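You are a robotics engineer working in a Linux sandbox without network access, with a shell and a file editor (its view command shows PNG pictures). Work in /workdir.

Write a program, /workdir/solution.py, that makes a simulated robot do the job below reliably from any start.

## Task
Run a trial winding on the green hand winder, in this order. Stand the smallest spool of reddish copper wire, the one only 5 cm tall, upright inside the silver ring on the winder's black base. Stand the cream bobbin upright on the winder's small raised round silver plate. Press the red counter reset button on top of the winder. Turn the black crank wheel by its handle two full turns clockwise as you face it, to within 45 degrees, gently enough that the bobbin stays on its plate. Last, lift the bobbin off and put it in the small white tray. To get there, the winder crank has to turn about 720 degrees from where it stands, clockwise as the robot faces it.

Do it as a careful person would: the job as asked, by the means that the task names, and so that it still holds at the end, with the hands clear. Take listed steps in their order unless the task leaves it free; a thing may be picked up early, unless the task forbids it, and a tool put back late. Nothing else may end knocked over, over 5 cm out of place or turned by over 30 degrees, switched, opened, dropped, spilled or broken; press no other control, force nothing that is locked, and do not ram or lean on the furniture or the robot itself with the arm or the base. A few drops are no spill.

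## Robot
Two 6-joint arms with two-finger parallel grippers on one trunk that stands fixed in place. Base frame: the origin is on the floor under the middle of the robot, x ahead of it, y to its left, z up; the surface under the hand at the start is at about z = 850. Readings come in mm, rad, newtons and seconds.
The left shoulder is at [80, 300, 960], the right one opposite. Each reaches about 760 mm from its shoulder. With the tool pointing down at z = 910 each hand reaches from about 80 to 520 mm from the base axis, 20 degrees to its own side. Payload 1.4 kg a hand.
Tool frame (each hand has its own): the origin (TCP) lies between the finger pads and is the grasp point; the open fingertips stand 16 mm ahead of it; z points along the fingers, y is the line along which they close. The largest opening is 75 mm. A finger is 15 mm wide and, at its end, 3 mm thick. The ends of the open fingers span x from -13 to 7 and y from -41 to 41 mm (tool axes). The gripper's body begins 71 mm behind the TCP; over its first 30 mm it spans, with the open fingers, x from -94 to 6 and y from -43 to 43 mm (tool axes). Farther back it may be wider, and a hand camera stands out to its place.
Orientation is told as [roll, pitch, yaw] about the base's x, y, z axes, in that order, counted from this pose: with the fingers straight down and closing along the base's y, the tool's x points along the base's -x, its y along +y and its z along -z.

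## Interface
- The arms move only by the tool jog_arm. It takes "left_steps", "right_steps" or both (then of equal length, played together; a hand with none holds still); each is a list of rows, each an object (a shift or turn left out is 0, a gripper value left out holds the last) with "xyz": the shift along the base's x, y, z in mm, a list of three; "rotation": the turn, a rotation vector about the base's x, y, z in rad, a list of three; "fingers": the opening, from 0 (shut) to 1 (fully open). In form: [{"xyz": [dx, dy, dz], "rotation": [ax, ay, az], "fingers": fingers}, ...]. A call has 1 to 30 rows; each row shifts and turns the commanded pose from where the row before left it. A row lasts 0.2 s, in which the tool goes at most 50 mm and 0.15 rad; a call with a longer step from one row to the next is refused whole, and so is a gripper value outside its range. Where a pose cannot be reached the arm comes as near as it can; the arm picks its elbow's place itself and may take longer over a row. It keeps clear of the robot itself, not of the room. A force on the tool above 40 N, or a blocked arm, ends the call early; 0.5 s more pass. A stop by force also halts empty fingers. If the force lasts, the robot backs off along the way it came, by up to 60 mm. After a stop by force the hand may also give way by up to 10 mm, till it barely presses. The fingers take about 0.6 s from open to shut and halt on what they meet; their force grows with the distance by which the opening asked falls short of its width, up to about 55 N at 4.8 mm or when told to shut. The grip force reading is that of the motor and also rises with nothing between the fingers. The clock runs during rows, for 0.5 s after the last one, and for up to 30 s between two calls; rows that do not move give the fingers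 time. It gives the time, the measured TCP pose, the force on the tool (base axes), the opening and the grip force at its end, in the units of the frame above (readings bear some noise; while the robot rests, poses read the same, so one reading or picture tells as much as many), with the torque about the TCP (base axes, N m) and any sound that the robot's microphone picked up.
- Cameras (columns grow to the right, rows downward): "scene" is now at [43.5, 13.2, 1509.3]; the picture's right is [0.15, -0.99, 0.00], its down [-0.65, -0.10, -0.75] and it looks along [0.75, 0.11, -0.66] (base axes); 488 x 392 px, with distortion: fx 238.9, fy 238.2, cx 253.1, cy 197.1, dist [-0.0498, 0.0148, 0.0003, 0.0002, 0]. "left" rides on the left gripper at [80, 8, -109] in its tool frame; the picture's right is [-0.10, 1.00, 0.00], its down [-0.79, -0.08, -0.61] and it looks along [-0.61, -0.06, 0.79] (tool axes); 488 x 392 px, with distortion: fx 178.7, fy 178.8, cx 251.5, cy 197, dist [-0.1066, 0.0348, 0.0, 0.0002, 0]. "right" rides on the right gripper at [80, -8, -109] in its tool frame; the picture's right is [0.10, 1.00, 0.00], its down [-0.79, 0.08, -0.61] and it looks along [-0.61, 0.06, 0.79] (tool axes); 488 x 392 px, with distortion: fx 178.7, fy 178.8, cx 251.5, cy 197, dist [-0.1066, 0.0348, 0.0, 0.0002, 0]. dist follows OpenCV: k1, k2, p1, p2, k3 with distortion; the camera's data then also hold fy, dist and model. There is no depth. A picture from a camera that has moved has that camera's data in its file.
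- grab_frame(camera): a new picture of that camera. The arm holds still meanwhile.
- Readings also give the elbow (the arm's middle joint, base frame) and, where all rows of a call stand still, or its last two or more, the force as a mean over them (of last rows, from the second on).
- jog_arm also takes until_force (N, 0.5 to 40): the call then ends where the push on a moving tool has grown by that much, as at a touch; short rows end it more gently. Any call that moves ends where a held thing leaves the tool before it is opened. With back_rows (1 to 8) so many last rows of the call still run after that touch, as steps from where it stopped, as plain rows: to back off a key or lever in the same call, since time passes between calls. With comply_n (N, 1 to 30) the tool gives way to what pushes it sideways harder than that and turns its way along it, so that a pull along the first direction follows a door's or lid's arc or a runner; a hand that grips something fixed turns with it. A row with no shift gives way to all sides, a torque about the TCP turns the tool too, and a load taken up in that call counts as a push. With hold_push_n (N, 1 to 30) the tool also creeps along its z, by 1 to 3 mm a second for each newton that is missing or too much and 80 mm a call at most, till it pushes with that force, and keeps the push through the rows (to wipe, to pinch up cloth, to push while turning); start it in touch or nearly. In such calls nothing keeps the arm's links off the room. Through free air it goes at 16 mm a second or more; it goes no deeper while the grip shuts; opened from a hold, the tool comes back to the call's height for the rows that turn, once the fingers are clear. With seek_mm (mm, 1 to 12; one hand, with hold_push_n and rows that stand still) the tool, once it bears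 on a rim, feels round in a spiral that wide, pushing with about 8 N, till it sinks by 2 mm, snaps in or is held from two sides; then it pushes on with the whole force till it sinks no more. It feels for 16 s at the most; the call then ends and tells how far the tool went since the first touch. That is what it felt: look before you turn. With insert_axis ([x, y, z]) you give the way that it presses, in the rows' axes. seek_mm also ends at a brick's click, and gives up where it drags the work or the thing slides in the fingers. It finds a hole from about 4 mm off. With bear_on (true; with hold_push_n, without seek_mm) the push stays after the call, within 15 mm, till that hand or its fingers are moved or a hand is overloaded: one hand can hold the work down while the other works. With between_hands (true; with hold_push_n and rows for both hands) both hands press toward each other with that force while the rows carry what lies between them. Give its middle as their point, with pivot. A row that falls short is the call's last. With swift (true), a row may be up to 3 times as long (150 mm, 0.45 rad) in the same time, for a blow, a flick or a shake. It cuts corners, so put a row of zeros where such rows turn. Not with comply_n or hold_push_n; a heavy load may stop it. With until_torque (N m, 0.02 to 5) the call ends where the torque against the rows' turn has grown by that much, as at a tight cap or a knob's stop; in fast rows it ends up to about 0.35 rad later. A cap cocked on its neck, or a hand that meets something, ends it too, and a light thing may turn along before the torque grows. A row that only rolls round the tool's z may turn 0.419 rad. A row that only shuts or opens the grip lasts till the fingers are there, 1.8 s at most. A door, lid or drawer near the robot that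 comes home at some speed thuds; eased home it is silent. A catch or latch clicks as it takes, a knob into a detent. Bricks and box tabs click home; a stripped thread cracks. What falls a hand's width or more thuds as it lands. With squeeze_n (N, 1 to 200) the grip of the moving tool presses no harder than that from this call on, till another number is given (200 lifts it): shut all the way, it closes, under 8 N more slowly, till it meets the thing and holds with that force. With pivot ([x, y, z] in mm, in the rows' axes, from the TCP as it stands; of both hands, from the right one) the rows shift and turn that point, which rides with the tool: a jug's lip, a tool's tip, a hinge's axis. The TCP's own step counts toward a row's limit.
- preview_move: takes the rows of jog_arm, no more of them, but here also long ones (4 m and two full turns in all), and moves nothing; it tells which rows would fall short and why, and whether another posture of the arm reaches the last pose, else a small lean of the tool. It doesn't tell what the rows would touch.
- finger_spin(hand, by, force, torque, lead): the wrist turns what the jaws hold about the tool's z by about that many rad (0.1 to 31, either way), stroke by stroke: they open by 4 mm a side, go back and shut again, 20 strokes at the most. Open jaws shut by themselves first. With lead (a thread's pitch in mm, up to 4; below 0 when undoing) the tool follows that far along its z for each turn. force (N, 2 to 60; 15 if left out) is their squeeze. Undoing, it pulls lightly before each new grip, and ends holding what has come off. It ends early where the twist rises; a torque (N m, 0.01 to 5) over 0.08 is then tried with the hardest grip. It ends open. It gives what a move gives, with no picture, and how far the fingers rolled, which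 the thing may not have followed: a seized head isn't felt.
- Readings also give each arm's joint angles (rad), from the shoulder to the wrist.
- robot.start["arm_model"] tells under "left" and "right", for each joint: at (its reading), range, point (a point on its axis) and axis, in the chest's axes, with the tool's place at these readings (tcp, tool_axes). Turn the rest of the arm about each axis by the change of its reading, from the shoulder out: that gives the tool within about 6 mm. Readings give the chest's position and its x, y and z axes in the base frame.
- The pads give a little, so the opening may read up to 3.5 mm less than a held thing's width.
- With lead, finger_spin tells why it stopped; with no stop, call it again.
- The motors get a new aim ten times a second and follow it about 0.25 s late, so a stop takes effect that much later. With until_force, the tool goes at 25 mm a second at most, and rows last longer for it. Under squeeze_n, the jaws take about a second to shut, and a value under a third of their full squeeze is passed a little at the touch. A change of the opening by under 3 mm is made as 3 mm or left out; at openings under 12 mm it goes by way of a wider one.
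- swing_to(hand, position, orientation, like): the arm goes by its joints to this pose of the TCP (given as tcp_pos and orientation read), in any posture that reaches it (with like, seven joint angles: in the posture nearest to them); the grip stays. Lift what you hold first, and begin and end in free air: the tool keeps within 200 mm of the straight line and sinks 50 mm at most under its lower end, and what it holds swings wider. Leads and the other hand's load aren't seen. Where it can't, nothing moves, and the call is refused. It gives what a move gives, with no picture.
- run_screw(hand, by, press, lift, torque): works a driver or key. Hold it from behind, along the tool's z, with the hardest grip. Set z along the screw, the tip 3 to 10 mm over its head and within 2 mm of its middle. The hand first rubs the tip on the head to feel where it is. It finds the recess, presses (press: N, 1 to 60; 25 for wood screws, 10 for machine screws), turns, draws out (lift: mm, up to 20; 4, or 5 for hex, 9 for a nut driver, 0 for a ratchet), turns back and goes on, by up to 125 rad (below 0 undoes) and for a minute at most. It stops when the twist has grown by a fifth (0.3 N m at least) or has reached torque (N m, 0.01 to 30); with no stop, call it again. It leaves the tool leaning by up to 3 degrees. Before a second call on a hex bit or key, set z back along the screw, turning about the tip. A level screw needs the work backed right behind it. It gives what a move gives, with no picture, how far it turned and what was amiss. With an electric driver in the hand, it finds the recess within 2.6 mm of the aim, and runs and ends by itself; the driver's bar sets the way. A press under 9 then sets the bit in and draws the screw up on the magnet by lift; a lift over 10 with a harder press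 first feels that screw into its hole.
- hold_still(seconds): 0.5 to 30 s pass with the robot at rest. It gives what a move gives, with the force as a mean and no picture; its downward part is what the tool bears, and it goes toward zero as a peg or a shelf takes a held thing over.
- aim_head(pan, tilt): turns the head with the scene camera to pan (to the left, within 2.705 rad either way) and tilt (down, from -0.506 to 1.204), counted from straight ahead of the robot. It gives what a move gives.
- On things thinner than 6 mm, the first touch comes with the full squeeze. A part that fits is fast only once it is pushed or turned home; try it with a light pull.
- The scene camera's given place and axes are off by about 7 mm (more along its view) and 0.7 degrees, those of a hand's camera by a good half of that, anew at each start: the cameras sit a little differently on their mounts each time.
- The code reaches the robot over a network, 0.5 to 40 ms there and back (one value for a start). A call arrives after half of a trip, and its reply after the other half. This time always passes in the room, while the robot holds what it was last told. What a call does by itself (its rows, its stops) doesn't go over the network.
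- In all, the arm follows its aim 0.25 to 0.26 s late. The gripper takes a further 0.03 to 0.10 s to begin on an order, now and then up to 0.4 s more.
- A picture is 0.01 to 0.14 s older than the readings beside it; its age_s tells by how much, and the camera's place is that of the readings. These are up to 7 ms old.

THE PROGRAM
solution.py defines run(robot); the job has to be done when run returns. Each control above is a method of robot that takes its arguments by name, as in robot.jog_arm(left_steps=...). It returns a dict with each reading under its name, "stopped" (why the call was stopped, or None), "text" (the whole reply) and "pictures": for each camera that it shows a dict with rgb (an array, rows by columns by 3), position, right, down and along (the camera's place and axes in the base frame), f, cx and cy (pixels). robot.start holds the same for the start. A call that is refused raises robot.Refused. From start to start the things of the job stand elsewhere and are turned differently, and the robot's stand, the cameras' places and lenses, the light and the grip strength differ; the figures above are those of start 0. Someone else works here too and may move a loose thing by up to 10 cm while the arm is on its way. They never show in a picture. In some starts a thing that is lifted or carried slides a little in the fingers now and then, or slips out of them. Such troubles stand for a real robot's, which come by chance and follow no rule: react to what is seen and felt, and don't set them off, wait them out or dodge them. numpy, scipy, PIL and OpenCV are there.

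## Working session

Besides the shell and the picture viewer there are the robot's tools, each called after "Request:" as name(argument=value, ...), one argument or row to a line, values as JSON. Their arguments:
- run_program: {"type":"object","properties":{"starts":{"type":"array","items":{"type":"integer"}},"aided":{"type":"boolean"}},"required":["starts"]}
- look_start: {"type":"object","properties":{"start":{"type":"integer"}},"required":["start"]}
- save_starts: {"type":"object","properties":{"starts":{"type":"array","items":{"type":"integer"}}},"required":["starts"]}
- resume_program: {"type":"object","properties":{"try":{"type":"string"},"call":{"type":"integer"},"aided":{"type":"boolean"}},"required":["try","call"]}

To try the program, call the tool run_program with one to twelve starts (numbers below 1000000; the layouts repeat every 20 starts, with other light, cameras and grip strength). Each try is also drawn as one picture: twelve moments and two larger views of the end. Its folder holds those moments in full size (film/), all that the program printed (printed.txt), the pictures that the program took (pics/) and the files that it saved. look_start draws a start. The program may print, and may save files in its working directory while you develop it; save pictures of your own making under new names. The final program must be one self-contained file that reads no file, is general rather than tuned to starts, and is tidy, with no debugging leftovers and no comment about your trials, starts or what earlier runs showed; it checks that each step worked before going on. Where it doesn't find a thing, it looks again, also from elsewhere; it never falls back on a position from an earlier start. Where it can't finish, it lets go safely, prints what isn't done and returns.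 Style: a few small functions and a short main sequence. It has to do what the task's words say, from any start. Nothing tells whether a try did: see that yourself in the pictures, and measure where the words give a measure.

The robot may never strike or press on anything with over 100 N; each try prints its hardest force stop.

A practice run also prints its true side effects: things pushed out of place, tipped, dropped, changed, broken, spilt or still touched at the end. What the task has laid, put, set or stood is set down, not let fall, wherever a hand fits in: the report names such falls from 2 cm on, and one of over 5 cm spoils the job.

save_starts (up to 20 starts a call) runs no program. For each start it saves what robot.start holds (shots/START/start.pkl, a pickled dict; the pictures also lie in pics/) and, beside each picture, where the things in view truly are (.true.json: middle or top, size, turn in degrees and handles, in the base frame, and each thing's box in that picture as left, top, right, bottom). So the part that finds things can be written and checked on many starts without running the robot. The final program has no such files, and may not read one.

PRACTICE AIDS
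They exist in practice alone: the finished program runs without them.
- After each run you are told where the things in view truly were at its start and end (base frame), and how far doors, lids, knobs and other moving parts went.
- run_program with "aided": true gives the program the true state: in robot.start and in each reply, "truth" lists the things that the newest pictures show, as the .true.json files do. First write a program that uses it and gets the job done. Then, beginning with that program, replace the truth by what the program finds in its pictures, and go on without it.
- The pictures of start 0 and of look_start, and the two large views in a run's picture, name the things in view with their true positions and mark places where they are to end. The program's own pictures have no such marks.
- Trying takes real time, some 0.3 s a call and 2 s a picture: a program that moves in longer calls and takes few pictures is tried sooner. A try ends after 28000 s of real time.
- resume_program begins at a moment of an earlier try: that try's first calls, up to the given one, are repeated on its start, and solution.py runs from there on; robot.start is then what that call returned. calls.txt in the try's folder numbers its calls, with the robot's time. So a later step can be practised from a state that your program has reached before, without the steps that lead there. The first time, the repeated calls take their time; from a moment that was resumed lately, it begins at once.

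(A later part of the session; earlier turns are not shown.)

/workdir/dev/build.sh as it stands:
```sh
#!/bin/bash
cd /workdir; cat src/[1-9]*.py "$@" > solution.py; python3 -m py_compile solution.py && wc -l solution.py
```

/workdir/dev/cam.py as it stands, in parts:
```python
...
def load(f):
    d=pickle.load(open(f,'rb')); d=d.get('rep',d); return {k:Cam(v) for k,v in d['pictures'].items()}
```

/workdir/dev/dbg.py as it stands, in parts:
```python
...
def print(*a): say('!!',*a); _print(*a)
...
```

```bash
cd /workdir; cat src/20_models.py src/30_view.py src/40_find.py; dev/build.sh dev/dbg.py
```

```text
# ---------------------------------------------------------------- models

COLOURS = {"wall": (195, 195, 195), "wood": (160, 118, 68), "green": (68, 82, 68),
           "black": (33, 33, 34), "floor": (85, 80, 78), "silver": (145, 145, 145), "cream": (245, 237, 213),
           "red": (110, 43, 36), "copper": (140, 62, 36), "white": (205, 205, 201), "shadow": (120, 120, 118),
           "hidden": (0, 0, 0)}
SIDE_LIGHT = 0.6    # the brightness of an upright face, as a share of a level one's
LIGHT_DOUBT = 0.3   # the share by which shadows and lamps may change a brightness


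class Solid:
    """A convex, evenly coloured part, given by its corners."""

    def __init__(self, colour, corners):
        hull = ConvexHull(np.array(corners, float))
        self.colour = list(COLOURS).index(colour)
        self.planes, face = np.unique(hull.equations.round(6) + 0.0, axis=0, return_inverse=True)
        edges = [(np.delete(hull.simplices[i], k), (face[i], face[j]))
                 for i, row in enumerate(hull.neighbors) for k, j in enumerate(row)
                 if i < j and face[i] != face[j]]
        self.ends = hull.points[np.array([edge[0] for edge in edges])]
        self.faces = np.array([edge[1] for edge in edges])
        self.middle = hull.points.mean(0)

    def outline(self, eye):
        """End points of the edges that bound the part as seen from eye."""
        facing = self.planes[:, :3] @ eye + self.planes[:, 3] > 0
        return self.ends[facing[self.faces[:, 0]] != facing[self.faces[:, 1]]]

    def depth(self, eye, rays):
        """How far each ray from eye goes till it meets the part, and the normal of the face that it meets."""
        slope = rays @ self.planes[:, :3].T
        reach = -(self.planes[:, :3] @ eye + self.planes[:, 3]) / np.where(slope == 0, 1e-12, slope)
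        enter = np.where(slope < 0, reach, 0)
        face, enter = enter.argmax(1), enter.max(1)
        leave = np.where(slope >= 0, reach, np.inf).min(1)
        return np.where(enter < leave, enter, np.inf), self.planes[face, :3]

    def distance(self, points):
        """A lower bound of each point's distance from the part; below 0 inside."""
        return (points @ self.planes[:, :3].T + self.planes[:, 3]).max(-1)


def box(colour, xs, ys, zs, bevel=0.0):
    """A box; the bevel takes off its upright and upper edges."""
    corners = np.array(list(itertools.product(xs, ys, zs)), float)
    inward = bevel * np.sign(corners.mean(0) - corners)
    inward[:, 2] = np.minimum(inward[:, 2], 0)
    return Solid(colour, np.vstack([corners + inward * (1 - axis) for axis in (X, Y, Z)]))


def rod(colour, start, end, radius, sides=32):
    axis = unit(np.subtract(end, start, dtype=float))
    across = unit(np.cross(axis, Y))
    angles = np.linspace(0, 2 * np.pi, sides, endpoint=False)[:, None]
    circle = radius * (np.cos(angles) * across + np.sin(angles) * np.cross(axis, across))
    return Solid(colour, np.vstack([circle + start, circle + end]))


def disc(colour, radius, low, high, at=(0, 0)):
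    return rod(colour, (*at[:2], low), (*at[:2], high), radius)


def hoop(colour, radii, low, high, at):
    """A flat ring, as a list of convex pieces."""
    return [Solid(colour, [(at[0] + radius * np.cos(angle), at[1] + radius * np.sin(angle), z)
                           for radius in radii for z in (low, high) for angle in np.radians(first + np.arange(0, 37, 12))])
            for first in range(0, 360, 36)]


def walls(colour, inner, outer, height):
    """Four walls round the origin, given by their inner and outer corner."""
    (a, b), (c, d) = inner, outer
    return [box(colour, xs, ys, (0, height)) for side in (-1, 1)
            for xs, ys in (((a * side, c * side), (-d, d)), ((-c, c), (b * side, d * side)))]


# The winder's frame lies on the bench under the middle of the housing's front, x to the back.
RING, PLATE, BUTTON = np.array([90, -335, 12.0]), np.array([80, -170, 62.0]), np.array([50, -55, 201.0])
HUB, CRANK_RADIUS, HANDLE_RADIUS = np.array([0, 0, 95.0]), 55.0, 9.0
WINDER = [box("black", (-9, 189), (-419, 99), (0, 12)),
          box("green", (0, 160), (-90, 90), (12, 190), bevel=12),
          box("green", (35, 127), (-220, -85), (12, 50), bevel=5),
          disc("silver", 38, 53.5, 62, PLATE), *hoop("silver", (34, 38), 62, 66, PLATE),
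          disc("silver", 64, 23, 24, RING), disc("black", 55, 12, 24.1, RING),
          rod("black", HUB - 29.5 * X, HUB - 18 * X, 67),
          disc("hidden", 6, 12, 135, (150, -245))]
HANDLE = [rod("black", HUB - CRANK_RADIUS * Y - 94 * X, HUB - CRANK_RADIUS * Y - 29 * X, HANDLE_RADIUS, 16)]
BENCH_TOP = [box("wood", (-320, 435), (-1500, 620), (-30, 0)),
             box("floor", (-2000, 435), (-3000, 3000), (-BENCH - 10, -BENCH))]

# Loose things have their frame in the middle of their underside.
FLANGE_RADIUS, TRAY_FLOOR = 27.5, 8.0
HEIGHTS = {"tray": 35.0, "spool": 50.0, "bobbin": 44.0}
WEIGHTS = {"spool": 5.0, "bobbin": 0.0}     # N, as far as the arm feels them
MODELS = {
    "winder": WINDER, "handle": HANDLE, "bench": BENCH_TOP, "button": [disc("red", 7.5, 185, 201, BUTTON)],
    "spool": [disc("black", 27.5, 0, 6), disc("red", 24, 6, 44), disc("black", 27.5, 44, 50)],
    "bobbin": [disc("cream", 27.5, 0, 4), disc("cream", 15, 4, 40), disc("cream", 27.5, 40, 44)],
    "tray": [box("white", (-56, 56), (-41, 41), (0, TRAY_FLOOR)), box("hidden", (-65, 65), (-50, 50), (0, 7.9)),
             *walls("shadow", (64.4, 49.4), (64.5, 49.5), 34.9), *walls("white", (64.5, 49.5), (71.5, 56.5), 35)]}
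WOUND_BOBBIN = MODELS["bobbin"][::2] + [disc("copper", 17.3, 4, 40)]


def hand_model(gap):
    """What a hand hides of its own camera's picture, in the tool frame."""
    finger = [(-14, -2, 19), (11, -2, 19), (-14, 5, 19), (11, 5, 19), (17, -2, -75), (17, 30, -75),
              (17, 30, -55), (-90, -2, -75), (-90, 30, -75)]
    return ([box("hidden", (-97, 20), (-50, 50), (-200, -62))]
            + [Solid("hidden", (np.array(finger) + gap / 2 * Y) * [1, side, 1]) for side in (-1, 1)])


# ---------------------------------------------------------------- pictures

def features(rgb):
    """Brightness and two colour differences."""
    return np.asarray(rgb, np.float32) @ np.array([[1 / 3, 2, 1], [1 / 3, -2, 1], [1 / 3, 0, -2]], np.float32)


def balanced(rgb):
    """The picture with its pale grey areas made neutral and of the wall's brightness."""
    rgb = rgb.astype(np.float32)
    high, low = rgb.max(2), rgb.min(2)
    pale = rgb[(low > 0.72 * high) & (high > 110) & (high < 252)]
    if len(pale) < 500:
        return rgb
    grey = np.median(pale, axis=0)
    gains = 1 + (grey.mean() / grey - 1) * np.clip((255 - low[..., None]) / 30, 0, 1)
    return rgb * gains.astype(np.float32) * np.float32(np.sqrt(COLOURS["wall"][0] / grey.mean()))


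class View:
    """A picture with its camera."""

    def __init__(self, picture):
        self.rgb = balanced(picture["rgb"])
        self.image = cv2.GaussianBlur(features(self.rgb), (0, 0), 0.5)
        left, _, right = np.linalg.svd(np.array([picture[k] for k in ("right", "down", "along")]).T)
        self.pose = pose(picture["position"])
        self.pose[:3, :3] = left @ right
        self.focal = np.array([picture["f"], picture.get("fy", picture["f"])])
        self.centre = np.array([picture["cx"], picture["cy"]])
        self.dist = np.array(picture.get("dist", np.zeros(5)), float)
        self.shades, self.hiding = features(list(COLOURS.values())), []

    @property
    def eye(self):
        return self.pose[:3, 3]

    def project(self, points):
        local = (points - self.eye) @ self.pose[:3, :3]
        flat = local[..., :2] / np.maximum(local[..., 2:], 1.0)
        square = np.minimum((flat ** 2).sum(-1, keepdims=True), 9.0)
        k1, k2, p1, p2, k3 = self.dist
        skew = np.array([p2, p1])
        gain = 1 + square * (k1 + square * (k2 + square * k3)) + 2 * (flat @ skew)[..., None]
        return (flat * gain + square * skew) * self.focal + self.centre

    def rays(self, pixels):
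        flat = ((np.asarray(pixels, float) - self.centre) / self.focal).reshape(-1, 1, 2)
        flat = cv2.undistortPointsIter(flat, np.eye(3), self.dist, None, None, (3, 30, 1e-7))[:, 0]
        return unit(np.c_[flat, np.ones(len(flat))]) @ self.pose[:3, :3].T

    def at_height(self, pixels, height):
        rays = self.rays(pixels)
        return self.eye + rays * ((height - self.eye[2]) / np.minimum(rays[:, 2:], -1e-3))

    def shows(self, pixels, margin=3):
        return ((pixels > margin) & (pixels < np.array(self.rgb.shape[1::-1]) - 1 - margin)).all(-1)

    def sample(self, pixels):
        where = [pixels[..., 1], pixels[..., 0]]
        return np.stack([map_coordinates(self.image[..., c], where, order=1, mode="nearest")
                         for c in range(3)], -1)

    def learn(self, scene):
        """Take the colours of the large surfaces from the picture, and light the small ones like the bench."""
        pixels = np.mgrid[4:self.rgb.shape[1]:10, 4:self.rgb.shape[0]:10].reshape(2, -1).T
        _, colours, light = cast(self.eye, self.rays(pixels), scene)
        seen = self.sample(pixels) / light
        large = {colour: np.median(seen[colours == colour], axis=0) for colour in range(4)
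                 if (colours == colour).sum() > 25}
        self.shades *= np.clip(large.get(1, self.shades[1])[0] / self.shades[1, 0], 0.6, 1.3)
        for colour, shade in large.items():
            self.shades[colour] = (3 * shade + self.shades[colour]) / 4


def cast(eye, rays, bodies):
    """Distance, colour number and lighting of what each ray meets first; bodies are (parts, pose) pairs."""
    nearest, colour, light = np.full(len(rays), np.inf), np.zeros(len(rays), int), np.ones((len(rays), 3))
    for parts, frame in bodies:
        local_eye, local_rays = apply(inverse(frame), eye), rays @ frame[:3, :3]
        for part in parts:
            depth, normals = part.depth(local_eye, local_rays)
            met = depth < nearest
            nearest[met], colour[met] = depth[met], part.colour
            light[met, 0] = SIDE_LIGHT + (1 - SIDE_LIGHT) * np.maximum(normals[met] @ frame[2, :3], 0)
    return nearest, colour, light


def outline(view, bodies, others, spacing=2.5):
    """The visible outlines of bodies.

    Gives points, outward steps of one pixel, and the change of colour inward with the doubt about its brightness.
    """
    ends, middles = [], []
    for parts, frame in bodies:
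        for part in parts:
            ends.append(apply(frame, part.outline(apply(inverse(frame), view.eye))))
            middles.append(np.tile(apply(frame, part.middle), (len(ends[-1]), 1)))
    ends, middles = np.concatenate(ends), np.concatenate(middles)
    sights = unit(ends - view.eye)
    run = np.r_[0, np.cumsum(np.linalg.norm(sights[:, 0] - sights[:, 1], axis=1) * view.focal[0] + 1e-6)]
    edge, share = np.divmod(np.interp(np.arange(0.5, run[-1], spacing), run, np.arange(len(run))), 1)
    edge = edge.astype(int)
    along = ends[edge, 1] - ends[edge, 0]
    points = ends[edge, 0] + share[:, None] * along
    distance = np.linalg.norm(points - view.eye, axis=1)
    out = unit(np.cross(points - view.eye, along))
    out *= (np.sign(((points - middles[edge]) * out).sum(1)) * distance / view.focal[0])[:, None]
    scene = bodies + others
    depth, inner, inner_light = cast(view.eye, unit(points - 0.2 * out - view.eye), scene)
    _, outer, outer_light = cast(view.eye, unit(points + 1.2 * out - view.eye), scene)
    hidden = list(COLOURS).index("hidden")
    keep = ((depth > distance - 6) & (inner != outer) & (inner != hidden) & (outer != hidden)
            & ((points - view.eye) @ view.pose[:3, 2] > 20) & view.shows(view.project(points)))
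    inner, outer = (view.shades[inner] * inner_light)[keep], (view.shades[outer] * outer_light)[keep]
    return points[keep], out[keep], np.c_[inner - outer, LIGHT_DOUBT * np.maximum(inner, outer)[:, 0]]


def likeness(step, expected):
    """How well (0 to 1) a change of colour across an edge matches the expected one, and its size that way."""
    expected, doubt = expected[..., :3], expected[..., 3:] * X
    expected = expected + np.clip(step - expected, -doubt, doubt)
    size = np.linalg.norm(expected, axis=-1) + 1e-6
    along = (step * expected).sum(-1) / size
    aligned = np.clip(along / (np.linalg.norm(step, axis=-1) + 6), 0, 1)
    return aligned ** 2 * np.tanh(np.maximum(along, 0) / (0.3 * size + 8)), along


def edge_offsets(view, pixels, normals, expected, reach):
    """For each outline point: how far along its normal the picture's edge lies, and how clear it is."""
    offsets = np.arange(-reach - 1, reach + 1.1, 0.5)
    profile = view.sample(pixels[:, None] + offsets[:, None] * normals[:, None])
    step = -5 * gaussian_filter1d(profile, 1.2, axis=1, order=1, mode="nearest")
    match, strength = likeness(step, expected[:, None])
    peak = (strength[:, 1:-1] >= strength[:, :-2]) & (strength[:, 1:-1] > strength[:, 2:])
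    merit = peak * match[:, 1:-1] / (1 + (offsets[1:-1] / (reach + 1)) ** 2)
    rows, best = np.arange(len(pixels)), merit.argmax(1) + 1
    before, top, after = (strength[rows, best + k] for k in (-1, 0, 1))
    fine = np.clip(0.5 * (after - before) / np.maximum(2 * top - before - after, 1e-6), -0.5, 0.5)
    return offsets[best] + 0.5 * fine, merit[rows, best - 1]


def freedoms(centre, shift, turn):
    """Ways in which a body may be off, as twists of the likely size: shifts (mm), turns about centre (degrees)."""
    shifts = [np.r_[size * axis, 0, 0, 0] for size, axis in zip(np.broadcast_to(shift, 3), (X, Y, Z))]
    turns = [np.r_[np.cross(centre, size * axis), size * axis]
             for size, axis in zip(np.radians(np.broadcast_to(turn, 3)), (X, Y, Z))]
    return np.array(shifts + turns)


def twisted(twist):
    """The rigid motion that a twist (shift of the origin, rotation vector in rad) generates."""
    shift, turn = twist[:3], twist[3:]
    return pose(shift + np.cross(turn, shift) / 2 + np.cross(turn, np.cross(turn, shift)) / 6, np.degrees(turn))


def best_shift(view, pixels, normals, expected, reach):
    """The shift of the whole outline in the picture, up to reach pixels, that fits best."""
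    span = np.arange(-reach, reach + 1, 2.0)
    shifts = np.array([s for s in itertools.product(span, span) if np.hypot(*s) <= reach + 1])
    few = slice(None, None, 1 + len(pixels) // 150)
    spots = pixels[few] + shifts[:, None]
    step = view.sample(spots - 2 * normals[few]) - view.sample(spots + 2 * normals[few])
    merit = likeness(step, expected[few])[0].mean(1) * (1 - 0.15 * (shifts ** 2).sum(1) / reach ** 2)
    return shifts[merit.argmax()]


def fit(view, bodies, others, free, search=0, reaches=(7, 5, 4, 3, 2, 2, 1.5)):
    """Move bodies within the freedoms till their outlines lie on the picture's edges.

    Gives the motion, the share of the outline that was found (0 to 1) and its length in pixels.
    """
    amounts, score, length = np.zeros(len(free)), 0.0, 0.0
    for reach in ((0,) if search else ()) + tuple(reaches):
        motion = twisted(amounts @ free)
        points, out, expected = outline(view, [(parts, motion @ frame) for parts, frame in bodies], others)
        if len(points) < 8:
            return np.eye(4), 0.0, 0.0
        pixels = view.project(points)
        along = unit(view.project(points + 0.2 * np.cross(unit(points - view.eye), out)) - pixels)
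        normals = along[:, ::-1] * [1, -1]
        normals *= np.sign(((view.project(points + out) - pixels) * normals).sum(1))[:, None]
        if reach:
            offset, clear = edge_offsets(view, pixels, normals, expected, reach)
        else:
            offset, clear = normals @ best_shift(view, pixels, normals, expected, search), np.ones(len(pixels))
        slope = np.array([((view.project(points + 0.01 * (way[:3] + np.cross(way[3:], points))) - pixels)
                           * normals).sum(1) * 100 for way in free]).T
        change, tolerance = np.zeros(len(free)), 0.35 * (reach or search)
        for _ in range(4):
            weight = clear / (1 + ((offset - slope @ change) / tolerance) ** 2) / (4 * tolerance ** 2)
            change = np.linalg.solve(slope.T * weight @ slope + np.eye(len(free)), slope.T * weight @ offset - amounts)
        amounts += change
        score = float(np.mean(clear * np.exp(-0.5 * (offset - slope @ change) ** 2)))
        length = 2.5 * len(points)
    return twisted(amounts @ free), score, length


# ---------------------------------------------------------------- finding things

def bodies(layout, *names, but=()):
    """(parts, pose) of the named things of the layout, or of all but some."""
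    return [(MODELS[name], layout[name]) for name in names or layout if name not in but]


def flat(frame, height):
    """The upright pose at this height that is nearest to frame."""
    return pose((*frame[:2, 3], height), heading(frame[:, 0]) * Z)


def patches(view, colour, height, radii):
    """Places, taken at this height, of the patches of a colour whose half width lies within radii."""
    red, green, blue = np.moveaxis(cv2.GaussianBlur(view.rgb, (0, 0), 0.7), 2, 0)
    high, low = np.maximum(red, np.maximum(green, blue)), np.minimum(red, np.minimum(green, blue))
    mask = {"green": (green > 1.06 * red + 1) & (green > 1.05 * blue + 1) & (green > 25) & (green < 190),
            "red": red > 1.25 * (green + blue) + 15,
            "pale": (low > 0.77 * high) & (high > 90)}[colour]
    inside = cv2.GaussianBlur(cv2.distanceTransform(mask.astype(np.uint8), cv2.DIST_L2, 5), (0, 0), 1.0)
    rows, columns = np.nonzero((inside > 0.8) & (inside == cv2.dilate(inside, np.ones((9, 9)))))
    if not len(rows):
        return []
    places = view.at_height(np.c_[columns, rows], height)
    radius = inside[rows, columns] * np.linalg.norm(places - view.eye, axis=1) / view.focal[0]
    keep = (radius > radii[0]) & (radius < radii[1]) & (np.abs(places[:, :2] - [520, 0]) < [280, 700]).all(1)
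    return places[keep][np.argsort(-radius[keep])][:14]


def find_winder(view):
    """The winder's pose from a head picture, or None."""
    best, best_score = None, 0.33
    for place, yaw in itertools.product(patches(view, "green", BENCH + 185, (20, 120))[:4], (0, -15, 15)):
        frame = pose((*place[:2], BENCH), yaw * Z) @ pose((-70, 0, 0))
        for search in (16, 6):
            motion, score, _ = fit(view, [(WINDER, frame)], [(BENCH_TOP, frame)],
                                   freedoms(frame[:3, 3], (25, 25, 6), (1, 1, 8)), search)
            frame = flat(motion @ frame, BENCH)
        if score > best_score:
            best, best_score = frame, score
        if best_score > 0.5:
            break
    return best


def rest_height(layout, place, name):
    """The height of what lies under this place."""
    winder, tray = apply(inverse(layout["winder"]), place), layout.get("tray")
    if name == "tray":
        return BENCH
    if tray is not None and (np.abs(apply(inverse(tray), place)[:2]) < [63, 48]).all():
        return BENCH + TRAY_FLOOR
    if np.linalg.norm((winder - PLATE)[:2]) < 30:
        return BENCH + PLATE[2]
    if np.linalg.norm((winder - RING)[:2]) < 55:
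        return BENCH + RING[2]
    return 2000 - cast(np.r_[place[:2], 2000], -Z[None], [(WINDER[:3], layout["winder"])])[0].clip(0, 2000 - BENCH)[0]


def middle(name, frame):
    return apply(frame, HEIGHTS[name] / 2 * Z)


def lean(frame):
    """Degrees between a thing's axis and the vertical."""
    return np.degrees(np.arccos(min(abs(frame[2, 2]), 1.0)))


def refit(view, layout, name, frame, others, shift, turn, search):
    """Pose, score and outline length of a loose thing, fitted from a guess."""
    others, free = bodies(layout, but=[name]) + others, freedoms(middle(name, frame), shift, turn)
    motion, score, length = fit(view, [(MODELS[name], frame)], others, free, search)
    if name == "bobbin":
        wound = fit(view, [(WOUND_BOBBIN, frame)], others, free, search)
        if wound[1] > 0.77 * score:     # the bare core's edges also match copper, but not the other way round
            motion, score, length = wound
    return motion @ frame, score, length


def resting(layout, name, place, yaw, lying):
    """The pose of a thing that stands, or lies on its side, with its middle over place."""
    frame = pose((*place[:2], rest_height(layout, place, name)), yaw * Z)
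    return frame @ pose((-HEIGHTS[name] / 2, 0, FLANGE_RADIUS), 90 * Y) if lying else frame


def guesses(view, layout, name):
    """Poses in which the thing might stand, from the patches of its colour."""
    colour, level, radii = {"spool": ("red", 25, (3, 26)), "bobbin": ("pale", 40, (7, 34)),
                            "tray": ("pale", 15, (22, 75))}[name]
    for place in patches(view, colour, BENCH + level, radii):
        for _ in range(2):
            place = view.at_height(view.project(place[None]), rest_height(layout, place, name) + level)[0]
        if name == "spool":
            place = place + 15 * unit((place - view.eye) * [1, 1, 0])
        for yaw in range(0, 180, 30) if name == "tray" else (0,):
            yield resting(layout, name, place, yaw, False)


def openness(view, layout, frame):
    """How much (0 to 1) of the bench round a spool shows; little, where it is only part of a larger, dark thing."""
    angles, wood = np.linspace(0, 2 * np.pi, 36, endpoint=False), list(COLOURS).index("wood")
    around = middle("spool", frame) + 48 * np.c_[np.cos(angles), np.sin(angles)] @ view.pose[:3, :2].T
    colours = cast(view.eye, unit(around - view.eye), bodies(layout, but=["spool"]) + view.hiding)[1]
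    dark = view.sample(view.project(around))[:, 0] < 0.45 * view.shades[wood, 0]
    return 1 - np.mean(dark & (colours == wood))


def confirm(view, layout, name, frame):
    """The pose near frame in which a loose thing may rest, and how well it shows there."""
    centre, lying = middle(name, frame), lean(frame) > 45
    frame = resting(layout, name, centre, heading(frame[:, 2 if lying else 0]), lying)
    size = view.focal[0] / np.linalg.norm(centre - view.eye)
    frame, score, length = refit(view, layout, name, frame, view.hiding, (15, 15, 1),
                                 (0.3, 0.3, 15 if lying or name == "tray" else 0), min(round(22 * size), 30))
    score *= min(1.0, length / (size * (620 if name == "tray" else 130)))
    return frame, score * openness(view, layout, frame) ** 1.5 if name == "spool" else score


def find(view, layout, name, within):
    """The best pose of a loose thing, standing or lying, within a distance of where it was, and its score."""
    frames, known = list(guesses(view, layout, name)), layout.get(name)
    if known is not None:
        known = resting(layout, name, middle(name, known), heading(known[:, 0]), False)
        frames = [known] + [frame for frame in frames if np.linalg.norm((frame - known)[:2, 3]) < within]
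    found = sorted((confirm(view, layout, name, frame) for frame in frames), key=lambda pair: -pair[1])
    for (frame, _), yaw in itertools.product(found[:2 * (name != "tray")], range(0, 180, 30)):
        frame, score = confirm(view, layout, name, resting(layout, name, middle(name, frame), yaw, True))
        found.append((frame, 0.92 * score))
    return max(found, key=lambda pair: pair[1], default=(None, 0.0))


def in_sight(view, layout, name):
    """Whether the arms leave most of a thing free to be seen."""
    corners = np.concatenate([apply(layout[name], part.ends[:, 0]) for part in MODELS[name]])
    return np.isinf(cast(view.eye, unit(corners - view.eye), view.hiding)[0]).mean() > 0.7
1552 solution.py
```

Request:
run_program(
  starts=[56,76,82,85,78],
  aided=true,
)

```text
start 56: the program ran to its end; ended at 493 s after 268 calls; force stops 0; side effects: none; picture: runs/028_start56/film.png
truly, at the start (base frame, mm): copper wire spool middle [539.0, 23.0, 875.0], turned -157.0 degrees; spool stand top [740.0, -135.0, 862.0], turned -90.0 degrees; coil bobbin middle [530.0, 108.0, 872.0], turned 98.0 degrees; winder plate top [730.0, 30.0, 912.0], turned -90.0 degrees; winder crank middle [622.0, 194.0, 945.0], turned to 0.0 degrees (shut 0.0, open 360.0); counting tray middle [392.0, 111.0, 867.0], turned -90.0 degrees; winding card middle [510.0, 510.0, 850.0], its own corners [[400.0, 576.0, 850.0], [410.0, 429.0, 850.0], [620.0, 444.0, 850.0], [610.0, 591.0, 850.0]], 100% lying open; damp stator middle [550.0, -578.0, 886.0], turned -90.0 degrees; bobbins drawer middle [549.0, -650.0, 708.0], slid to 0.0 (shut 0.0, open 390.0); winding spindle middle [730.0, 30.0, 908.0], turned to 0.0 degrees (shut 0.0, open 360.0)
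truly, at the end (base frame, mm): copper wire spool middle [739.0, -135.0, 887.0], turned -179.0 degrees; spool stand top [740.0, -135.0, 862.0], turned -90.0 degrees; coil bobbin middle [411.0, 112.0, 877.0], turned 16.0 degrees; winder plate top [730.0, 30.0, 912.0], turned -164.0 degrees; winder crank middle [622.0, 194.0, 946.0], turned to 710.8 degrees (shut 0.0, open 360.0); counting tray middle [392.0, 111.0, 867.0], turned -90.0 degrees; winding card middle [510.0, 510.0, 850.0], its own corners [[400.0, 576.0, 850.0], [410.0, 429.0, 850.0], [620.0, 444.0, 850.0], [610.0, 591.0, 850.0]], 100% lying open; damp stator middle [550.0, -578.0, 886.0], turned -90.0 degrees; stator middle [550.0, -728.0, 886.0], turned -90.0 degrees; bobbins drawer middle [549.0, -650.0, 708.0], slid to 0.0 (shut 0.0, open 390.0)
truly, parts that move: winder crank turns from 0 (shut) to 360 (open) degrees: 0 at the start, 0 to 710.8 on the way, 710.8 at the end; bobbins drawer slides from 0 (shut) to 390 (open) mm: 0 at the start, 0 to 0 on the way, 0 at the end; winding spindle turns from 0 (shut) to 360 (open) degrees: 0 at the start, 0 to 5686 on the way, 5686 at the end; counter reset button slides from 0 (shut) to 4 (open) mm: -0 at the start, -0 to 3.5 on the way, -0 at the end

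start 76: the program ran to its end; ended at 512 s after 276 calls; force stops 0; side effects: none; picture: runs/028_start76/film.png
truly, at the start (base frame, mm): copper wire spool middle [539.0, 23.0, 875.0], turned -157.0 degrees; spool stand top [740.0, -135.0, 862.0], turned -90.0 degrees; coil bobbin middle [530.0, 108.0, 872.0], turned 98.0 degrees; winder plate top [730.0, 30.0, 912.0], turned -90.0 degrees; winder crank middle [622.0, 194.0, 945.0], turned to 0.0 degrees (shut 0.0, open 360.0); counting tray middle [392.0, 111.0, 867.0], turned -90.0 degrees; winding card middle [510.0, 510.0, 850.0], its own corners [[400.0, 576.0, 850.0], [410.0, 429.0, 850.0], [620.0, 444.0, 850.0], [610.0, 591.0, 850.0]], 100% lying open; damp stator middle [550.0, -578.0, 886.0], turned -90.0 degrees; bobbins drawer middle [549.0, -650.0, 708.0], slid to 0.0 (shut 0.0, open 390.0); winding spindle middle [730.0, 30.0, 908.0], turned to 0.0 degrees (shut 0.0, open 360.0)
truly, at the end (base frame, mm): copper wire spool middle [740.0, -136.0, 887.0], turned -178.0 degrees; spool stand top [740.0, -135.0, 862.0], turned -90.0 degrees; coil bobbin middle [413.0, 117.0, 877.0], turned 39.0 degrees; winder plate top [730.0, 30.0, 912.0], turned -151.0 degrees; winder crank middle [622.0, 194.0, 946.0], turned to 712.4 degrees (shut 0.0, open 360.0); counting tray middle [392.0, 111.0, 867.0], turned -90.0 degrees; winding card middle [510.0, 510.0, 850.0], its own corners [[400.0, 576.0, 850.0], [410.0, 429.0, 850.0], [620.0, 444.0, 850.0], [610.0, 591.0, 850.0]], 100% lying open; damp stator middle [550.0, -578.0, 886.0], turned -90.0 degrees; stator middle [550.0, -728.0, 886.0], turned -90.0 degrees; bobbins drawer middle [549.0, -650.0, 708.0], slid to 0.0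 (shut 0.0, open 390.0)
truly, parts that move: winder crank turns from 0 (shut) to 360 (open) degrees: 0 at the start, 0 to 712.4 on the way, 712.4 at the end; bobbins drawer slides from 0 (shut) to 390 (open) mm: 0 at the start, 0 to 0 on the way, 0 at the end; winding spindle turns from 0 (shut) to 360 (open) degrees: 0 at the start, 0 to 5699.2 on the way, 5699.2 at the end; counter reset button slides from 0 (shut) to 4 (open) mm: -0 at the start, -0 to 3.5 on the way, -0 at the end

start 82: the program ran to its end; ended at 496 s after 272 calls; force stops 0; side effects: none; picture: runs/028_start82/film.png
truly, at the start (base frame, mm): copper wire spool middle [527.0, -267.0, 875.0], turned 157.0 degrees; spool stand top [740.0, -135.0, 862.0], turned -90.0 degrees; coil bobbin middle [577.0, 4.0, 872.0], turned 53.0 degrees; winder plate top [730.0, 30.0, 912.0], turned -90.0 degrees; winder crank middle [622.0, 194.0, 945.0], turned to 0.0 degrees (shut 0.0, open 360.0); counting tray middle [406.0, -266.0, 867.0], turned 75.0 degrees; winding card middle [510.0, 510.0, 850.0], its own corners [[400.0, 576.0, 850.0], [410.0, 429.0, 850.0], [620.0, 444.0, 850.0], [610.0, 591.0, 850.0]], 100% lying open; winding spindle middle [730.0, 30.0, 908.0], turned to 0.0 degrees (shut 0.0, open 360.0)
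truly, at the end (base frame, mm): copper wire spool middle [743.0, -133.0, 887.0], turned 168.0 degrees; spool stand top [740.0, -135.0, 862.0], turned -90.0 degrees; coil bobbin middle [411.0, -272.0, 877.0], turned -51.0 degrees; winder plate top [730.0, 30.0, 912.0], turned -133.0 degrees; winder crank middle [622.0, 194.0, 946.0], turned to 714.6 degrees (shut 0.0, open 360.0); counting tray middle [406.0, -266.0, 867.0], turned 75.0 degrees; winding card middle [510.0, 510.0, 850.0], its own corners [[400.0, 576.0, 850.0], [410.0, 429.0, 850.0], [620.0, 444.0, 850.0], [610.0, 591.0, 850.0]], 100% lying open; damp stator middle [550.0, -745.0, 886.0], turned -90.0 degrees; bobbins drawer middle [549.0, -650.0, 708.0], slid to 0.0 (shut 0.0, open 390.0)
truly, parts that move: winder crank turns from 0 (shut) to 360 (open) degrees: 0 at the start, 0 to 714.6 on the way, 714.6 at the end; winding spindle turns from 0 (shut) to 360 (open) degrees: 0 at the start, 0 to 5716.7 on the way, 5716.7 at the end; bobbins drawer slides from 0 (shut) to 390 (open) mm: 0 at the start, 0 to 0 on the way, 0 at the end; counter reset button slides from 0 (shut) to 4 (open) mm: -0 at the start, -0 to 3.5 on the way, -0 at the end

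start 85: the program ran to its end; ended at 450 s after 260 calls; force stops 0; side effects: none; picture: runs/028_start85/film.png
truly, at the start (base frame, mm): copper wire spool middle [502.0, 56.0, 875.0], turned 8.0 degrees; spool stand top [740.0, -135.0, 862.0], turned -90.0 degrees; coil bobbin middle [601.0, 75.0, 872.0], turned 133.0 degrees; winder plate top [730.0, 30.0, 912.0], turned -90.0 degrees; winder crank middle [622.0, 194.0, 945.0], turned to 0.0 degrees (shut 0.0, open 360.0); counting tray middle [438.0, -82.0, 867.0], turned -128.0 degrees; winding card middle [510.0, 510.0, 850.0], its own corners [[400.0, 576.0, 850.0], [410.0, 429.0, 850.0], [620.0, 444.0, 850.0], [610.0, 591.0, 850.0]], 100% lying open; damp stator middle [550.0, -566.0, 886.0], turned -90.0 degrees; bobbins drawer middle [549.0, -650.0, 708.0], slid to 0.0 (shut 0.0, open 390.0); winding spindle middle [730.0, 30.0, 908.0], turned to 0.0 degrees (shut 0.0, open 360.0)
truly, at the end (base frame, mm): copper wire spool middle [745.0, -134.0, 887.0], turned -1.0 degrees; spool stand top [740.0, -135.0, 862.0], turned -90.0 degrees; coil bobbin middle [455.0, -84.0, 877.0], turned 94.0 degrees; winder plate top [730.0, 30.0, 912.0], turned -111.0 degrees; winder crank middle [622.0, 194.0, 945.0], turned to 717.4 degrees (shut 0.0, open 360.0); counting tray middle [438.0, -82.0, 867.0], turned -128.0 degrees; winding card middle [510.0, 510.0, 850.0], its own corners [[400.0, 576.0, 850.0], [410.0, 429.0, 850.0], [620.0, 444.0, 850.0], [610.0, 591.0, 850.0]], 100% lying open; damp stator middle [550.0, -566.0, 886.0], turned -90.0 degrees; stator middle [550.0, -716.0, 886.0], turned -90.0 degrees; bobbins drawer middle [549.0, -650.0, 708.0], slid to 0.0 (shut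 0.0, open 390.0)
truly, parts that move: winder crank turns from 0 (shut) to 360 (open) degrees: 0 at the start, 0 to 717.4 on the way, 717.4 at the end; bobbins drawer slides from 0 (shut) to 390 (open) mm: 0 at the start, 0 to 0 on the way, 0 at the end; winding spindle turns from 0 (shut) to 360 (open) degrees: 0 at the start, 0 to 5739.2 on the way, 5739.1 at the end; counter reset button slides from 0 (shut) to 4 (open) mm: -0 at the start, -0 to 3.5 on the way, -0 at the end

start 78: the program ran to its end; ended at 519 s after 289 calls; force stops 0; side effects: none; picture: runs/028_start78/film.png
truly, at the start (base frame, mm): copper wire spool middle [508.0, -376.0, 875.0], turned 112.0 degrees; spool stand top [740.0, -185.0, 862.0], turned -90.0 degrees; coil bobbin middle [597.0, -102.0, 872.0], turned -136.0 degrees; winder plate top [730.0, -20.0, 912.0], turned -90.0 degrees; winder crank middle [622.0, 144.0, 945.0], turned to 0.0 degrees (shut 0.0, open 360.0); counting tray middle [523.0, -231.0, 867.0], turned 21.0 degrees; winding card middle [510.0, 460.0, 850.0], its own corners [[400.0, 526.0, 850.0], [410.0, 379.0, 850.0], [620.0, 394.0, 850.0], [610.0, 541.0, 850.0]], 100% lying open; bobbins drawer middle [549.0, -700.0, 708.0], slid to 0.0 (shut 0.0, open 390.0); damp stator middle [550.0, -840.0, 886.0], turned -90.0 degrees; wedges drawer middle [549.0, -700.0, 573.0], slid to 0.0 (shut 0.0, open 390.0)
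truly, at the end (base frame, mm): copper wire spool middle [733.0, -186.0, 887.0], turned 111.0 degrees; spool stand top [740.0, -185.0, 862.0], turned -90.0 degrees; coil bobbin middle [529.0, -251.0, 877.0], turned 94.0 degrees; winder plate top [730.0, -20.0, 912.0], turned -159.0 degrees; winder crank middle [622.0, 144.0, 946.0], turned to 711.3 degrees (shut 0.0, open 360.0); counting tray middle [515.0, -234.0, 867.0], turned 24.0 degrees; winding card middle [510.0, 460.0, 850.0], its own corners [[400.0, 526.0, 850.0], [410.0, 379.0, 850.0], [620.0, 394.0, 850.0], [610.0, 541.0, 850.0]], 100% lying open; damp stator middle [550.0, -840.0, 886.0], turned -90.0 degrees; bobbins drawer middle [549.0, -700.0, 708.0], slid to 0.0 (shut 0.0, open 390.0)
truly, parts that move: winder crank turns from 0 (shut) to 360 (open) degrees: 0 at the start, 0 to 711.3 on the way, 711.3 at the end; bobbins drawer slides from 0 (shut) to 390 (open) mm: 0 at the start, 0 to 0 on the way, 0 at the end; wedges drawer slides from 0 (shut) to 390 (open) mm: 0 at the start, 0 to 0 on the way, 0 at the end; winding spindle turns from 0 (shut) to 360 (open) degrees: 0 at the start, 0 to 5690.6 on the way, 5690.5 at the end; counter reset button slides from 0 (shut) to 4 (open) mm: -0 at the start, -0 to -0 on the way, -0 at the end
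Trouble: the right hand can't reach [ 739. -178.  920.]
```

```bash
cd /workdir; ls runs/028_start78 | head -5; grep -v "^\[.*stroke" runs/028_start78/log.txt | cut -c1-190 | head -150
```

```text
calls.txt
film
film.png
head005.pkl
head018.pkl
[5 11s] head (-0.1, 0.85) True
[5 11s]    find tray 0.75 lean 0
[5 11s]    locate tray True [ 529.9 -226.4  867.6] lean 0 err [-1.1 -0.9  0.6] tilt 0 (n5)
[5 11s]    find spool 0.64 lean 0
[5 11s]    locate spool True [ 516.5 -371.6  875. ] lean 0 err [ 0.4 -1.1  0. ] tilt 0 (n5)
[5 11s]    find bobbin 0.73 lean 90
[5 11s]    locate bobbin True [601.1 -96.2 877.5] lean 90 err [-3.8  0.2  5.5] tilt 0 (n5)
[5 11s] == deliver spool ring
[5 11s] == pick spool ring
[9 32s] mount right True [-0.9  2.1  3.3]
[12 34s] look right 0.41 tool [ 455.   -78.3 1092.5] [24.5 61.7  1.4] corr [-3.1  6.3 16. ] [ 2.9 -2.1 -0.3]
[14 36s] look right 0.57 tool [ 453.3  -76.7 1091.4] [24.3 61.9  1.2] corr [-1.7  1.6 -1.1] [-0.1 -0.3 -0.3]
[18 55s] head (-0.1, 0.85) True
[18 55s]    locate tray True [ 529.9 -226.4  867.6] lean 0 err [-1.1 -0.9  0.6] tilt 0 (n18)
[18 55s]    locate bobbin True [601.1 -96.2 877.5] lean 90 err [-3.8  0.2  5.5] tilt 0 (n18)
[20 56s] look right 0.60 tool [ 473.9 -361.1  942. ] [-9.3 51.8  1.1] corr [1.1 2.9 0.9] [ 0.5 -0.5 -0.5]
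[20 56s]    see spool 0.75 262 shift [ 1.2  1.3 -0.5] lean 0.2 err [ 1.7  0.2 -0.4] tilt 0 (n20)
[23 60s] look right 0.54 tool [ 515.7 -369.1  910.9] [-9.  52.1  0.1] corr [0.2 1.  1.1] [-0.1 -0.1  0. ]
[23 60s]    see spool 0.61 422 shift [1.8 0.5 0.2] lean 1.3 err [ 3.4  0.7 -0.3] tilt 0 (n23)
[26 63s] look right 0.64 tool [ 514.9 -369.7  885.8] [-8.9 52.1 -0.1] corr [-1.8  0.2 -1.2] [ 0.3  0.2 -0.2]
[26 63s]    see spool 0.52 345 shift [-1.9  0.7 -1.1] lean 0.4 err [ 1.6  1.4 -1.3] tilt 0 (n26)
[29 67s] == set_down right ring
[31 68s] look right 0.58 tool [ 514.2 -371.   922. ] [-8.9 51.8 -0.3] corr [-2.3 -1.7 -0.3] [-0.2  0.2 -0.3]
[31 68s]    load spool 0.69 320 gap 55.4 top in tool [-10.4   0.2  -3.8] lean 1.0 err [ 0.2  0.1 -0.9] tilt 0 (n31)
[34 76s] look right 0.65 tool [ 697.2 -169.1  962.4] [-13.8  64.4  -0.7] corr [ 1.1 -2.3 -3.2] [-0.6  0.5 -0.1]
[37 80s] look right 0.67 tool [ 732.5 -174.8  939.4] [-13.9  65.1   0.2] corr [-3.   2.   2.8] [ 0.3 -0.6  0.6]
[37 80s]    load spool 0.67 322 gap 55.4 top in tool [-10.4   0.1  -3.9] lean 12.2 err [ 0.1 -0.6  0.5] tilt 13 (n37)
[40 83s] look right 0.37 tool [ 737.6 -177.   904.1] [-13.4  64.3  -0.3] corr [ 1.6 -1.2 -1. ] [ 0.  -0.5  0.5]
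[40 83s]    load spool 0.77 160 gap 55.4 top in tool [-7.6  0.1 -5.8] lean 10.0 err [-1.4 -0.2 -1.7] tilt 12 (n40)
[42 84s] look right 0.37 tool [ 737.7 -177.9  904. ] [-12.9  64.2  -0.3] corr [ 0.1 -0.9 -0.1] [0.1 0.  0.5]
[42 84s]    load spool 0.77 152 gap 55.4 top in tool [-7.2 -0.  -6.4] lean 10.1 err [-2.  -0.9 -1.8] tilt 12 (n42)
[46 90s] !! Trouble: the right hand can't reach [ 739. -178.  920.]
[46 90s] == free_hands
[53 105s] head (-0.1, 0.85) True
[53 105s]    locate tray True [ 529.9 -226.4  867.6] lean 0 err [6.9 2.1 0.6] tilt 0 (n53)
[53 105s]    find spool 0.27 lean 90
[53 105s]    locate spool False
[53 105s]    locate bobbin True [601.1 -96.2 877.5] lean 90 err [-3.8  0.2  5.5] tilt 0 (n53)
[56 108s] head (0.3, 0.7) True
[56 108s]    find spool 0.30 lean 90
[56 108s]    locate spool False
[59 111s] head (-0.5, 0.75) True
[59 111s]    find spool 0.26 lean 90
[59 111s]    locate spool False
[62 114s] head (0.0, 1.1) True
[62 114s]    find spool 0.30 lean 90
[62 114s]    locate spool True [ 747.9 -179.3  887. ] lean 0 err [7. 1. 0.] tilt 0 (n62)
[62 114s] == deliver spool ring
[62 114s] == deliver bobbin plate
[65 121s] look right 0.56 tool [ 562.6 -115.9  985.2] [19.2 38.1 -0.7] corr [ 8.7 -1.5  2.7] [-0.7 -0.5 -1.4]
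[65 121s]    find bobbin 0.72 lean 0
[65 121s]    inspect bobbin False [605.7 -97.4 871.5] lean 0 head 118 err [ 0.9 -1.  -0.5] tilt 0 (n65)
[65 121s] == pick bobbin plate
[69 136s] head (-0.1, 0.85) True
[71 137s] look right 0.56 tool [ 561.6 -111.4  937. ] [20.6 54.4 -0.4] corr [-3.6  1.6  0.4] [-0.2  0.3  0.2]
[71 137s]    see bobbin 0.69 230 shift [-1.9  0.3  0.6] lean 0.1 err [-1.  -0.7  0.1] tilt 0 (n71)
[74 141s] look right 0.49 tool [598.  -96.5 909.5] [20.3 55.3 -0. ] corr [-1.4  0.6  0. ] [-0.   0.1 -0.3]
[74 141s]    see bobbin 0.65 295 shift [-0.8  1.1  0.2] lean 0.2 err [-1.7  0.4  0.3] tilt 0 (n74)
[77 144s] look right 0.40 tool [599.  -97.1 886.8] [19.9 55.4  0.2] corr [-1.3  0.7  1. ] [ 0.1 -0.1 -0.2]
[77 144s]    see bobbin 0.58 315 shift [-1.2  0.9  0.8] lean 0.3 err [-2.9  1.3  1.1] tilt 0 (n77)
[80 149s] == set_down right plate
[82 150s] look right 0.52 tool [599.9 -97.5 914.9] [20.4 54.4  0. ] corr [ 1.4 -0.2 -1.3] [-0.1  0.1  0.1]
[82 150s]    load bobbin 0.75 275 gap 54.1 top in tool [-7.2  0.3 -0.4] lean 0.7 err [-1.5  1.3  0.5] tilt 1 (n82)
[85 157s] look right 0.55 tool [721.6 -26.3 988.9] [23.  76.3  0. ] corr [ 1.1 -4.5 -3.3] [-0.1 -0.1  0.3]
[85 157s]    load bobbin 0.76 272 gap 54.1 top in tool [-7.   0.2 -0.4] lean 21.5 err [ 0.6  0.3 -0.4] tilt 21 (n85)
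[88 160s] look right 0.43 tool [722.5 -22.2 968.1] [23.  76.2  0.1] corr [ 0.6 -0.5  0.2] [ 0.2 -0.1 -0. ]
[88 160s]    load bobbin 0.74 272 gap 54.1 top in tool [-6.9  0.2 -0.5] lean 21.3 err [ 0.3  0.4 -0.2] tilt 21 (n88)
[90 162s] look right 0.44 tool [722.3 -22.1 968. ] [22.9 76.2  0.1] corr [-0.2  0.1 -0.2] [ 0.  -0.  -0.1]
[90 162s]    load bobbin 0.74 275 gap 54.1 top in tool [-6.9  0.2 -0.5] lean 21.3 err [0.1 0.5 0.6] tilt 21 (n90)
[97 171s] look right 0.51 tool [ 679.1  -38.5 1007.1] [22.7 76.9  0. ] corr [-0.2  3.3 -0.1] [-0.2  0.1  0.3]
[97 171s]    see bobbin 0.61 182 shift [-3.2 -1.  -0.6] lean 0.4 err [ 1.8  1.  -0.6] tilt 0 (n97)
[97 171s] == press_button
[102 187s] mount left True [-2.7 -0.5  4.8]
[105 189s] look left 0.44 tool [ 462.5  145.3 1072.2] [-25.2  56.7   6.4] corr [ 5.4  9.4 -3.5] [ 6.1 -1.2 -1.5]
[107 190s] look left 0.48 tool [ 462.5  145.2 1072.4] [-25.2  56.8   6.4] corr [ 0.  -0.1  0.2] [-0. -0.  0.]
[111 203s] look left 0.65 tool [ 694.4  103.3 1092.4] [-17.2  80.5  -0.9] corr [-0.3 -1.9 -1.7] [-0.9  0.4 -0.1]
[114 205s] look left 0.46 tool [ 698.2  101.3 1071.5] [-17.4  79.2   0.6] corr [ 3.5 -3.6  0.8] [ 0.8  0.3 -0.3]
[119 210s] look left 0.47 tool [ 695.   106.3 1060.8] [-16.6  81.7  -0.4] corr [0.3 1.7 0.1] [-0.2  0.4  0.4]
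[122 213s] look left 0.48 tool [ 694.6  105.9 1059.6] [-17.6  82.4   0.1] corr [-0.   2.8  1.5] [-0.1 -0.4 -0.1]
[123 215s] SOUND heard: click 'click'
[125 216s] look left 0.47 tool [ 696.9  105.  1059.1] [-17.5  82.1   0.1] corr [ 0.  -0.1  0.6] [ 0.  -0.1 -0.2]
[128 219s] look left 0.48 tool [ 697.5  104.7 1057.6] [-17.   82.2  -0.1] corr [-0.2  0.1  1.1] [-0.1 -0.1 -0. ]
[131 221s] look left 0.45 tool [ 698.2  104.9 1057.1] [-16.   81.9  -0.2] corr [0.8 0.5 0.2] [-0.   0.3  0.6]
[134 224s] look left 0.48 tool [ 697.5  104.5 1057.5] [-16.8  82.2   0.4] corr [-1.  -1.   0.8] [-0.  -0.4 -0.4]
[137 229s] == read_crank
[143 246s] look right 0.42 tool [ 600.2  -51.  1013.3] [69.1 62.2 -0.2] corr [ 2.1 -4.4  1.9] [-0.1  0.  -0.7]
[143 246s]    crank -0.2 {'centre': [622.0, 144.0, 945.0], 'now': -0.0, 'n': 143}
[145 248s] look right 0.45 tool [ 600.9  -50.9 1013.2] [69.2 62.2 -0.2] corr [ 0.7  0.1 -0.1] [-0.   0.1  0.2]
[145 248s]    see bobbin 0.58 127 shift [-3.4 -2.1  1.4] lean 0.7 err [-1.5 -1.2  0.8] tilt 0 (n145)
[145 248s] == wind 719.7982424897256
[152 267s] look left 0.48 tool [555.2  98.5 992.6] [-0.3 48.8  0.6] corr [-0.8 -0.1 -1.6] [ 0.6 -0.1 -0.1]
[155 271s] look left 0.44 tool [573.6  99.4 962.8] [-0.1 48.3  0.1] corr [-1.  -2.1 -0.1] [ 0.1 -0.  -0.2]
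[240 437s] == read_crank
[245 453s] look right 0.43 tool [ 597.7  -45.8 1011. ] [69.7 62.2  0.4] corr [0.3 0.  0.2] [0. 0. 0.]
[245 453s]    crank 711.3 {'centre': [622.0, 144.0, 946.0], 'now': 711.3, 'n': 245}
[247 454s] look right 0.41 tool [ 597.6  -45.7 1011.2] [69.7 62.2  0.4] corr [-0.1  0.1  0.2] [0. 0. 0.]
[247 454s]    see bobbin 0.54 195 shift [-0.3  4.8  0.8] lean 0.3 err [-0.5 -0.2  0.2] tilt 0 (n247)
[247 454s] == deliver bobbin tray
[247 454s] == pick bobbin tray
[251 464s] head (-0.1, 0.85) True
[253 465s] look right 0.45 tool [682.5 -25.1 999.6] [15.8 82.4 -0.8] corr [-3.   2.8 -2. ] [-0.2 -0.3  0.3]
[253 465s]    see bobbin 0.59 255 shift [1.6 5.4 0.6] lean 1.4 err [ 1.4  0.4 -0. ] tilt 0 (n253)
[256 470s] look right 0.55 tool [734.9  -5.1 969.5] [15.7 82.2 -0.2] corr [-0.6  2.6 -0.5] [0.1 0.3 0.8]
[256 470s]    see bobbin 0.59 267 shift [-0.2 -0.3  0. ] lean 2.1 err [1.3 0.1 0. ] tilt 0 (n256)
[259 473s] look right 0.00 tool [735.5 -11.2 942.5] [14.9 82.   0.1] corr [ 0.1 -0.1  0. ] [-0. -0. -0.]
[259 473s]    see bobbin 0.55 242 shift [0.6 0.5 0.4] lean 1.7 err [1.9 0.6 0.4] tilt 0 (n259)
[263 479s] == set_down right tray
[265 480s] look right 0.48 tool [740.6 -12.4 971.6] [15.4 81.2 -0.7] corr [ 4.4 -2.6  0.3] [-0.3  0.2  0.8]
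[265 480s]    load bobbin 0.57 387 gap 54.4 top in tool [-7.8  0.2 -1.8] lean 1.0 err [ 6.   0.8 -0.9] tilt 1 (n265)
[268 488s] look right 0.69 tool [ 540.4 -229.7 1006.8] [-46.8  62.7   0.7] corr [-0.8  6.1  6.4] [-0.2 -1.4 -0.1]
[271 491s] look right 0.62 tool [ 537.1 -239.   936.1] [-47.6  61.9   0.4] corr [-0.5 -1.   0.4] [ 0.1 -0.2 -0.2]
[271 491s]    see tray 0.54 875 shift [-6.1 -3.9 -0.4] lean 1.1 err [ 0.8 -1.9  0.2] tilt 0 (n271)
[273 492s] look right 0.75 tool [ 535.7 -239.1  935.9] [-47.7  61.9   0.4] corr [-1.4 -0.1 -0.2] [ 0. -0. -0.]
[273 492s]    load bobbin 0.21 162 gap 54.4 top in tool [-7.7  0.3 -1.8] lean 20.5 err [-0.2 -1.8  0.3] tilt 21 (n273)
[276 496s] look right 0.00 tool [ 534.2 -242.4  914.3] [-47.1  60.8   0.1] corr [ 0.  -0.1 -0.1] [-0. -0.  0.]
[276 496s]    load bobbin 0.19 60 gap 54.4 top in tool [-7.6  0.4 -1.8] lean 21.7 err [ 0.1 -1.8  0.7] tilt 22 (n276)
[278 497s] look right 0.00 tool [ 534.1 -242.5  914.2] [-47.1  60.8   0.1] corr [-0.1 -0.1 -0.1] [-0. -0.  0.]
[278 497s]    load bobbin 0.18 65 gap 54.4 top in tool [-7.7  0.3 -1.8] lean 21.7 err [ 0.  -2.   0.6] tilt 22 (n278)
[285 506s] look right 0.68 tool [ 507.2 -212.8  950.6] [-47.4  60.8   0.6] corr [-0.1 -2.3  0.9] [ 0.  -0.  -0.1]
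[285 506s]    see bobbin 0.71 240 shift [ 11.8 -16.9  -1.5] lean 0.1 err [-1.4 -1.9  1.2] tilt 0 (n285)
[285 506s] == check_spool
[288 513s] look right 0.57 tool [ 666.5 -177.2  981.5] [10.6 55.   0.1] corr [-0.4  2.1 -2.1] [-0.2  0.4 -0.6]
[288 513s]    see spool 0.54 137 shift [-4.5 -0.8 -0.5] lean 0.2 err [ 2.5  0.2 -0.5] tilt 0 (n288)
[288 513s] == deliver spool ring
[288 513s] == let_go
```

```bash
cd /workdir; cat > dev/tw.py <<'E'
import pickle,glob,sys,re
run=sys.argv[1]; name=sys.argv[2]
fs=sorted(glob.glob(f'runs/{run}/look*.pkl')+glob.glob(f'runs/{run}/head*.pkl'),key=lambda f:int(re.findall(r'(\d+)\.pkl',f)[0]))
last=None
for f in fs:
    d=pickle.load(open(f,'rb')); t=d['truth'].get(name)
    if t and (t['centre'],t.get('yaw'))!=last: print(f,t['centre'],t.get('yaw'),t['n'], 'prev', prev if last else None); last=(t['centre'],t.get('yaw'))
    prev=t and t['n']
E
python3 dev/tw.py 028_start78 "counting tray"; sed -n 25,56p runs/028_start78/calls.txt | cut -c1-200
```

```text
runs/028_start78/head005.pkl [523.0, -231.0, 867.0] 21.0 5 prev None
runs/028_start78/head053.pkl [515.0, -234.0, 867.0] 24.0 53 prev 42
25 62.6 s hold_still
26 62.6 s grab_frame
27 64.4 s jog_arm
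28 65.7 s jog_arm
29 67.3 s jog_arm
30 68.3 s hold_still
31 68.3 s grab_frame
32 75.2 s jog_arm
33 76.3 s hold_still
34 76.3 s grab_frame
35 78.9 s jog_arm
36 79.9 s hold_still
37 79.9 s grab_frame
38 81.6 s jog_arm
39 82.6 s hold_still
40 82.7 s grab_frame
41 84.0 s hold_still
42 84.0 s grab_frame
43 85.4 s jog_arm
44 86.8 s jog_arm
45 88.2 s jog_arm
46 89.5 s jog_arm
47 92.1 s hold_still
48 95.0 s jog_arm
49 101.6 s jog_arm
50 102.8 s jog_arm
51 103.8 s aim_head
52 104.9 s hold_still
53 104.9 s grab_frame
54 106.7 s aim_head
55 107.8 s hold_still
56 107.8 s grab_frame
```

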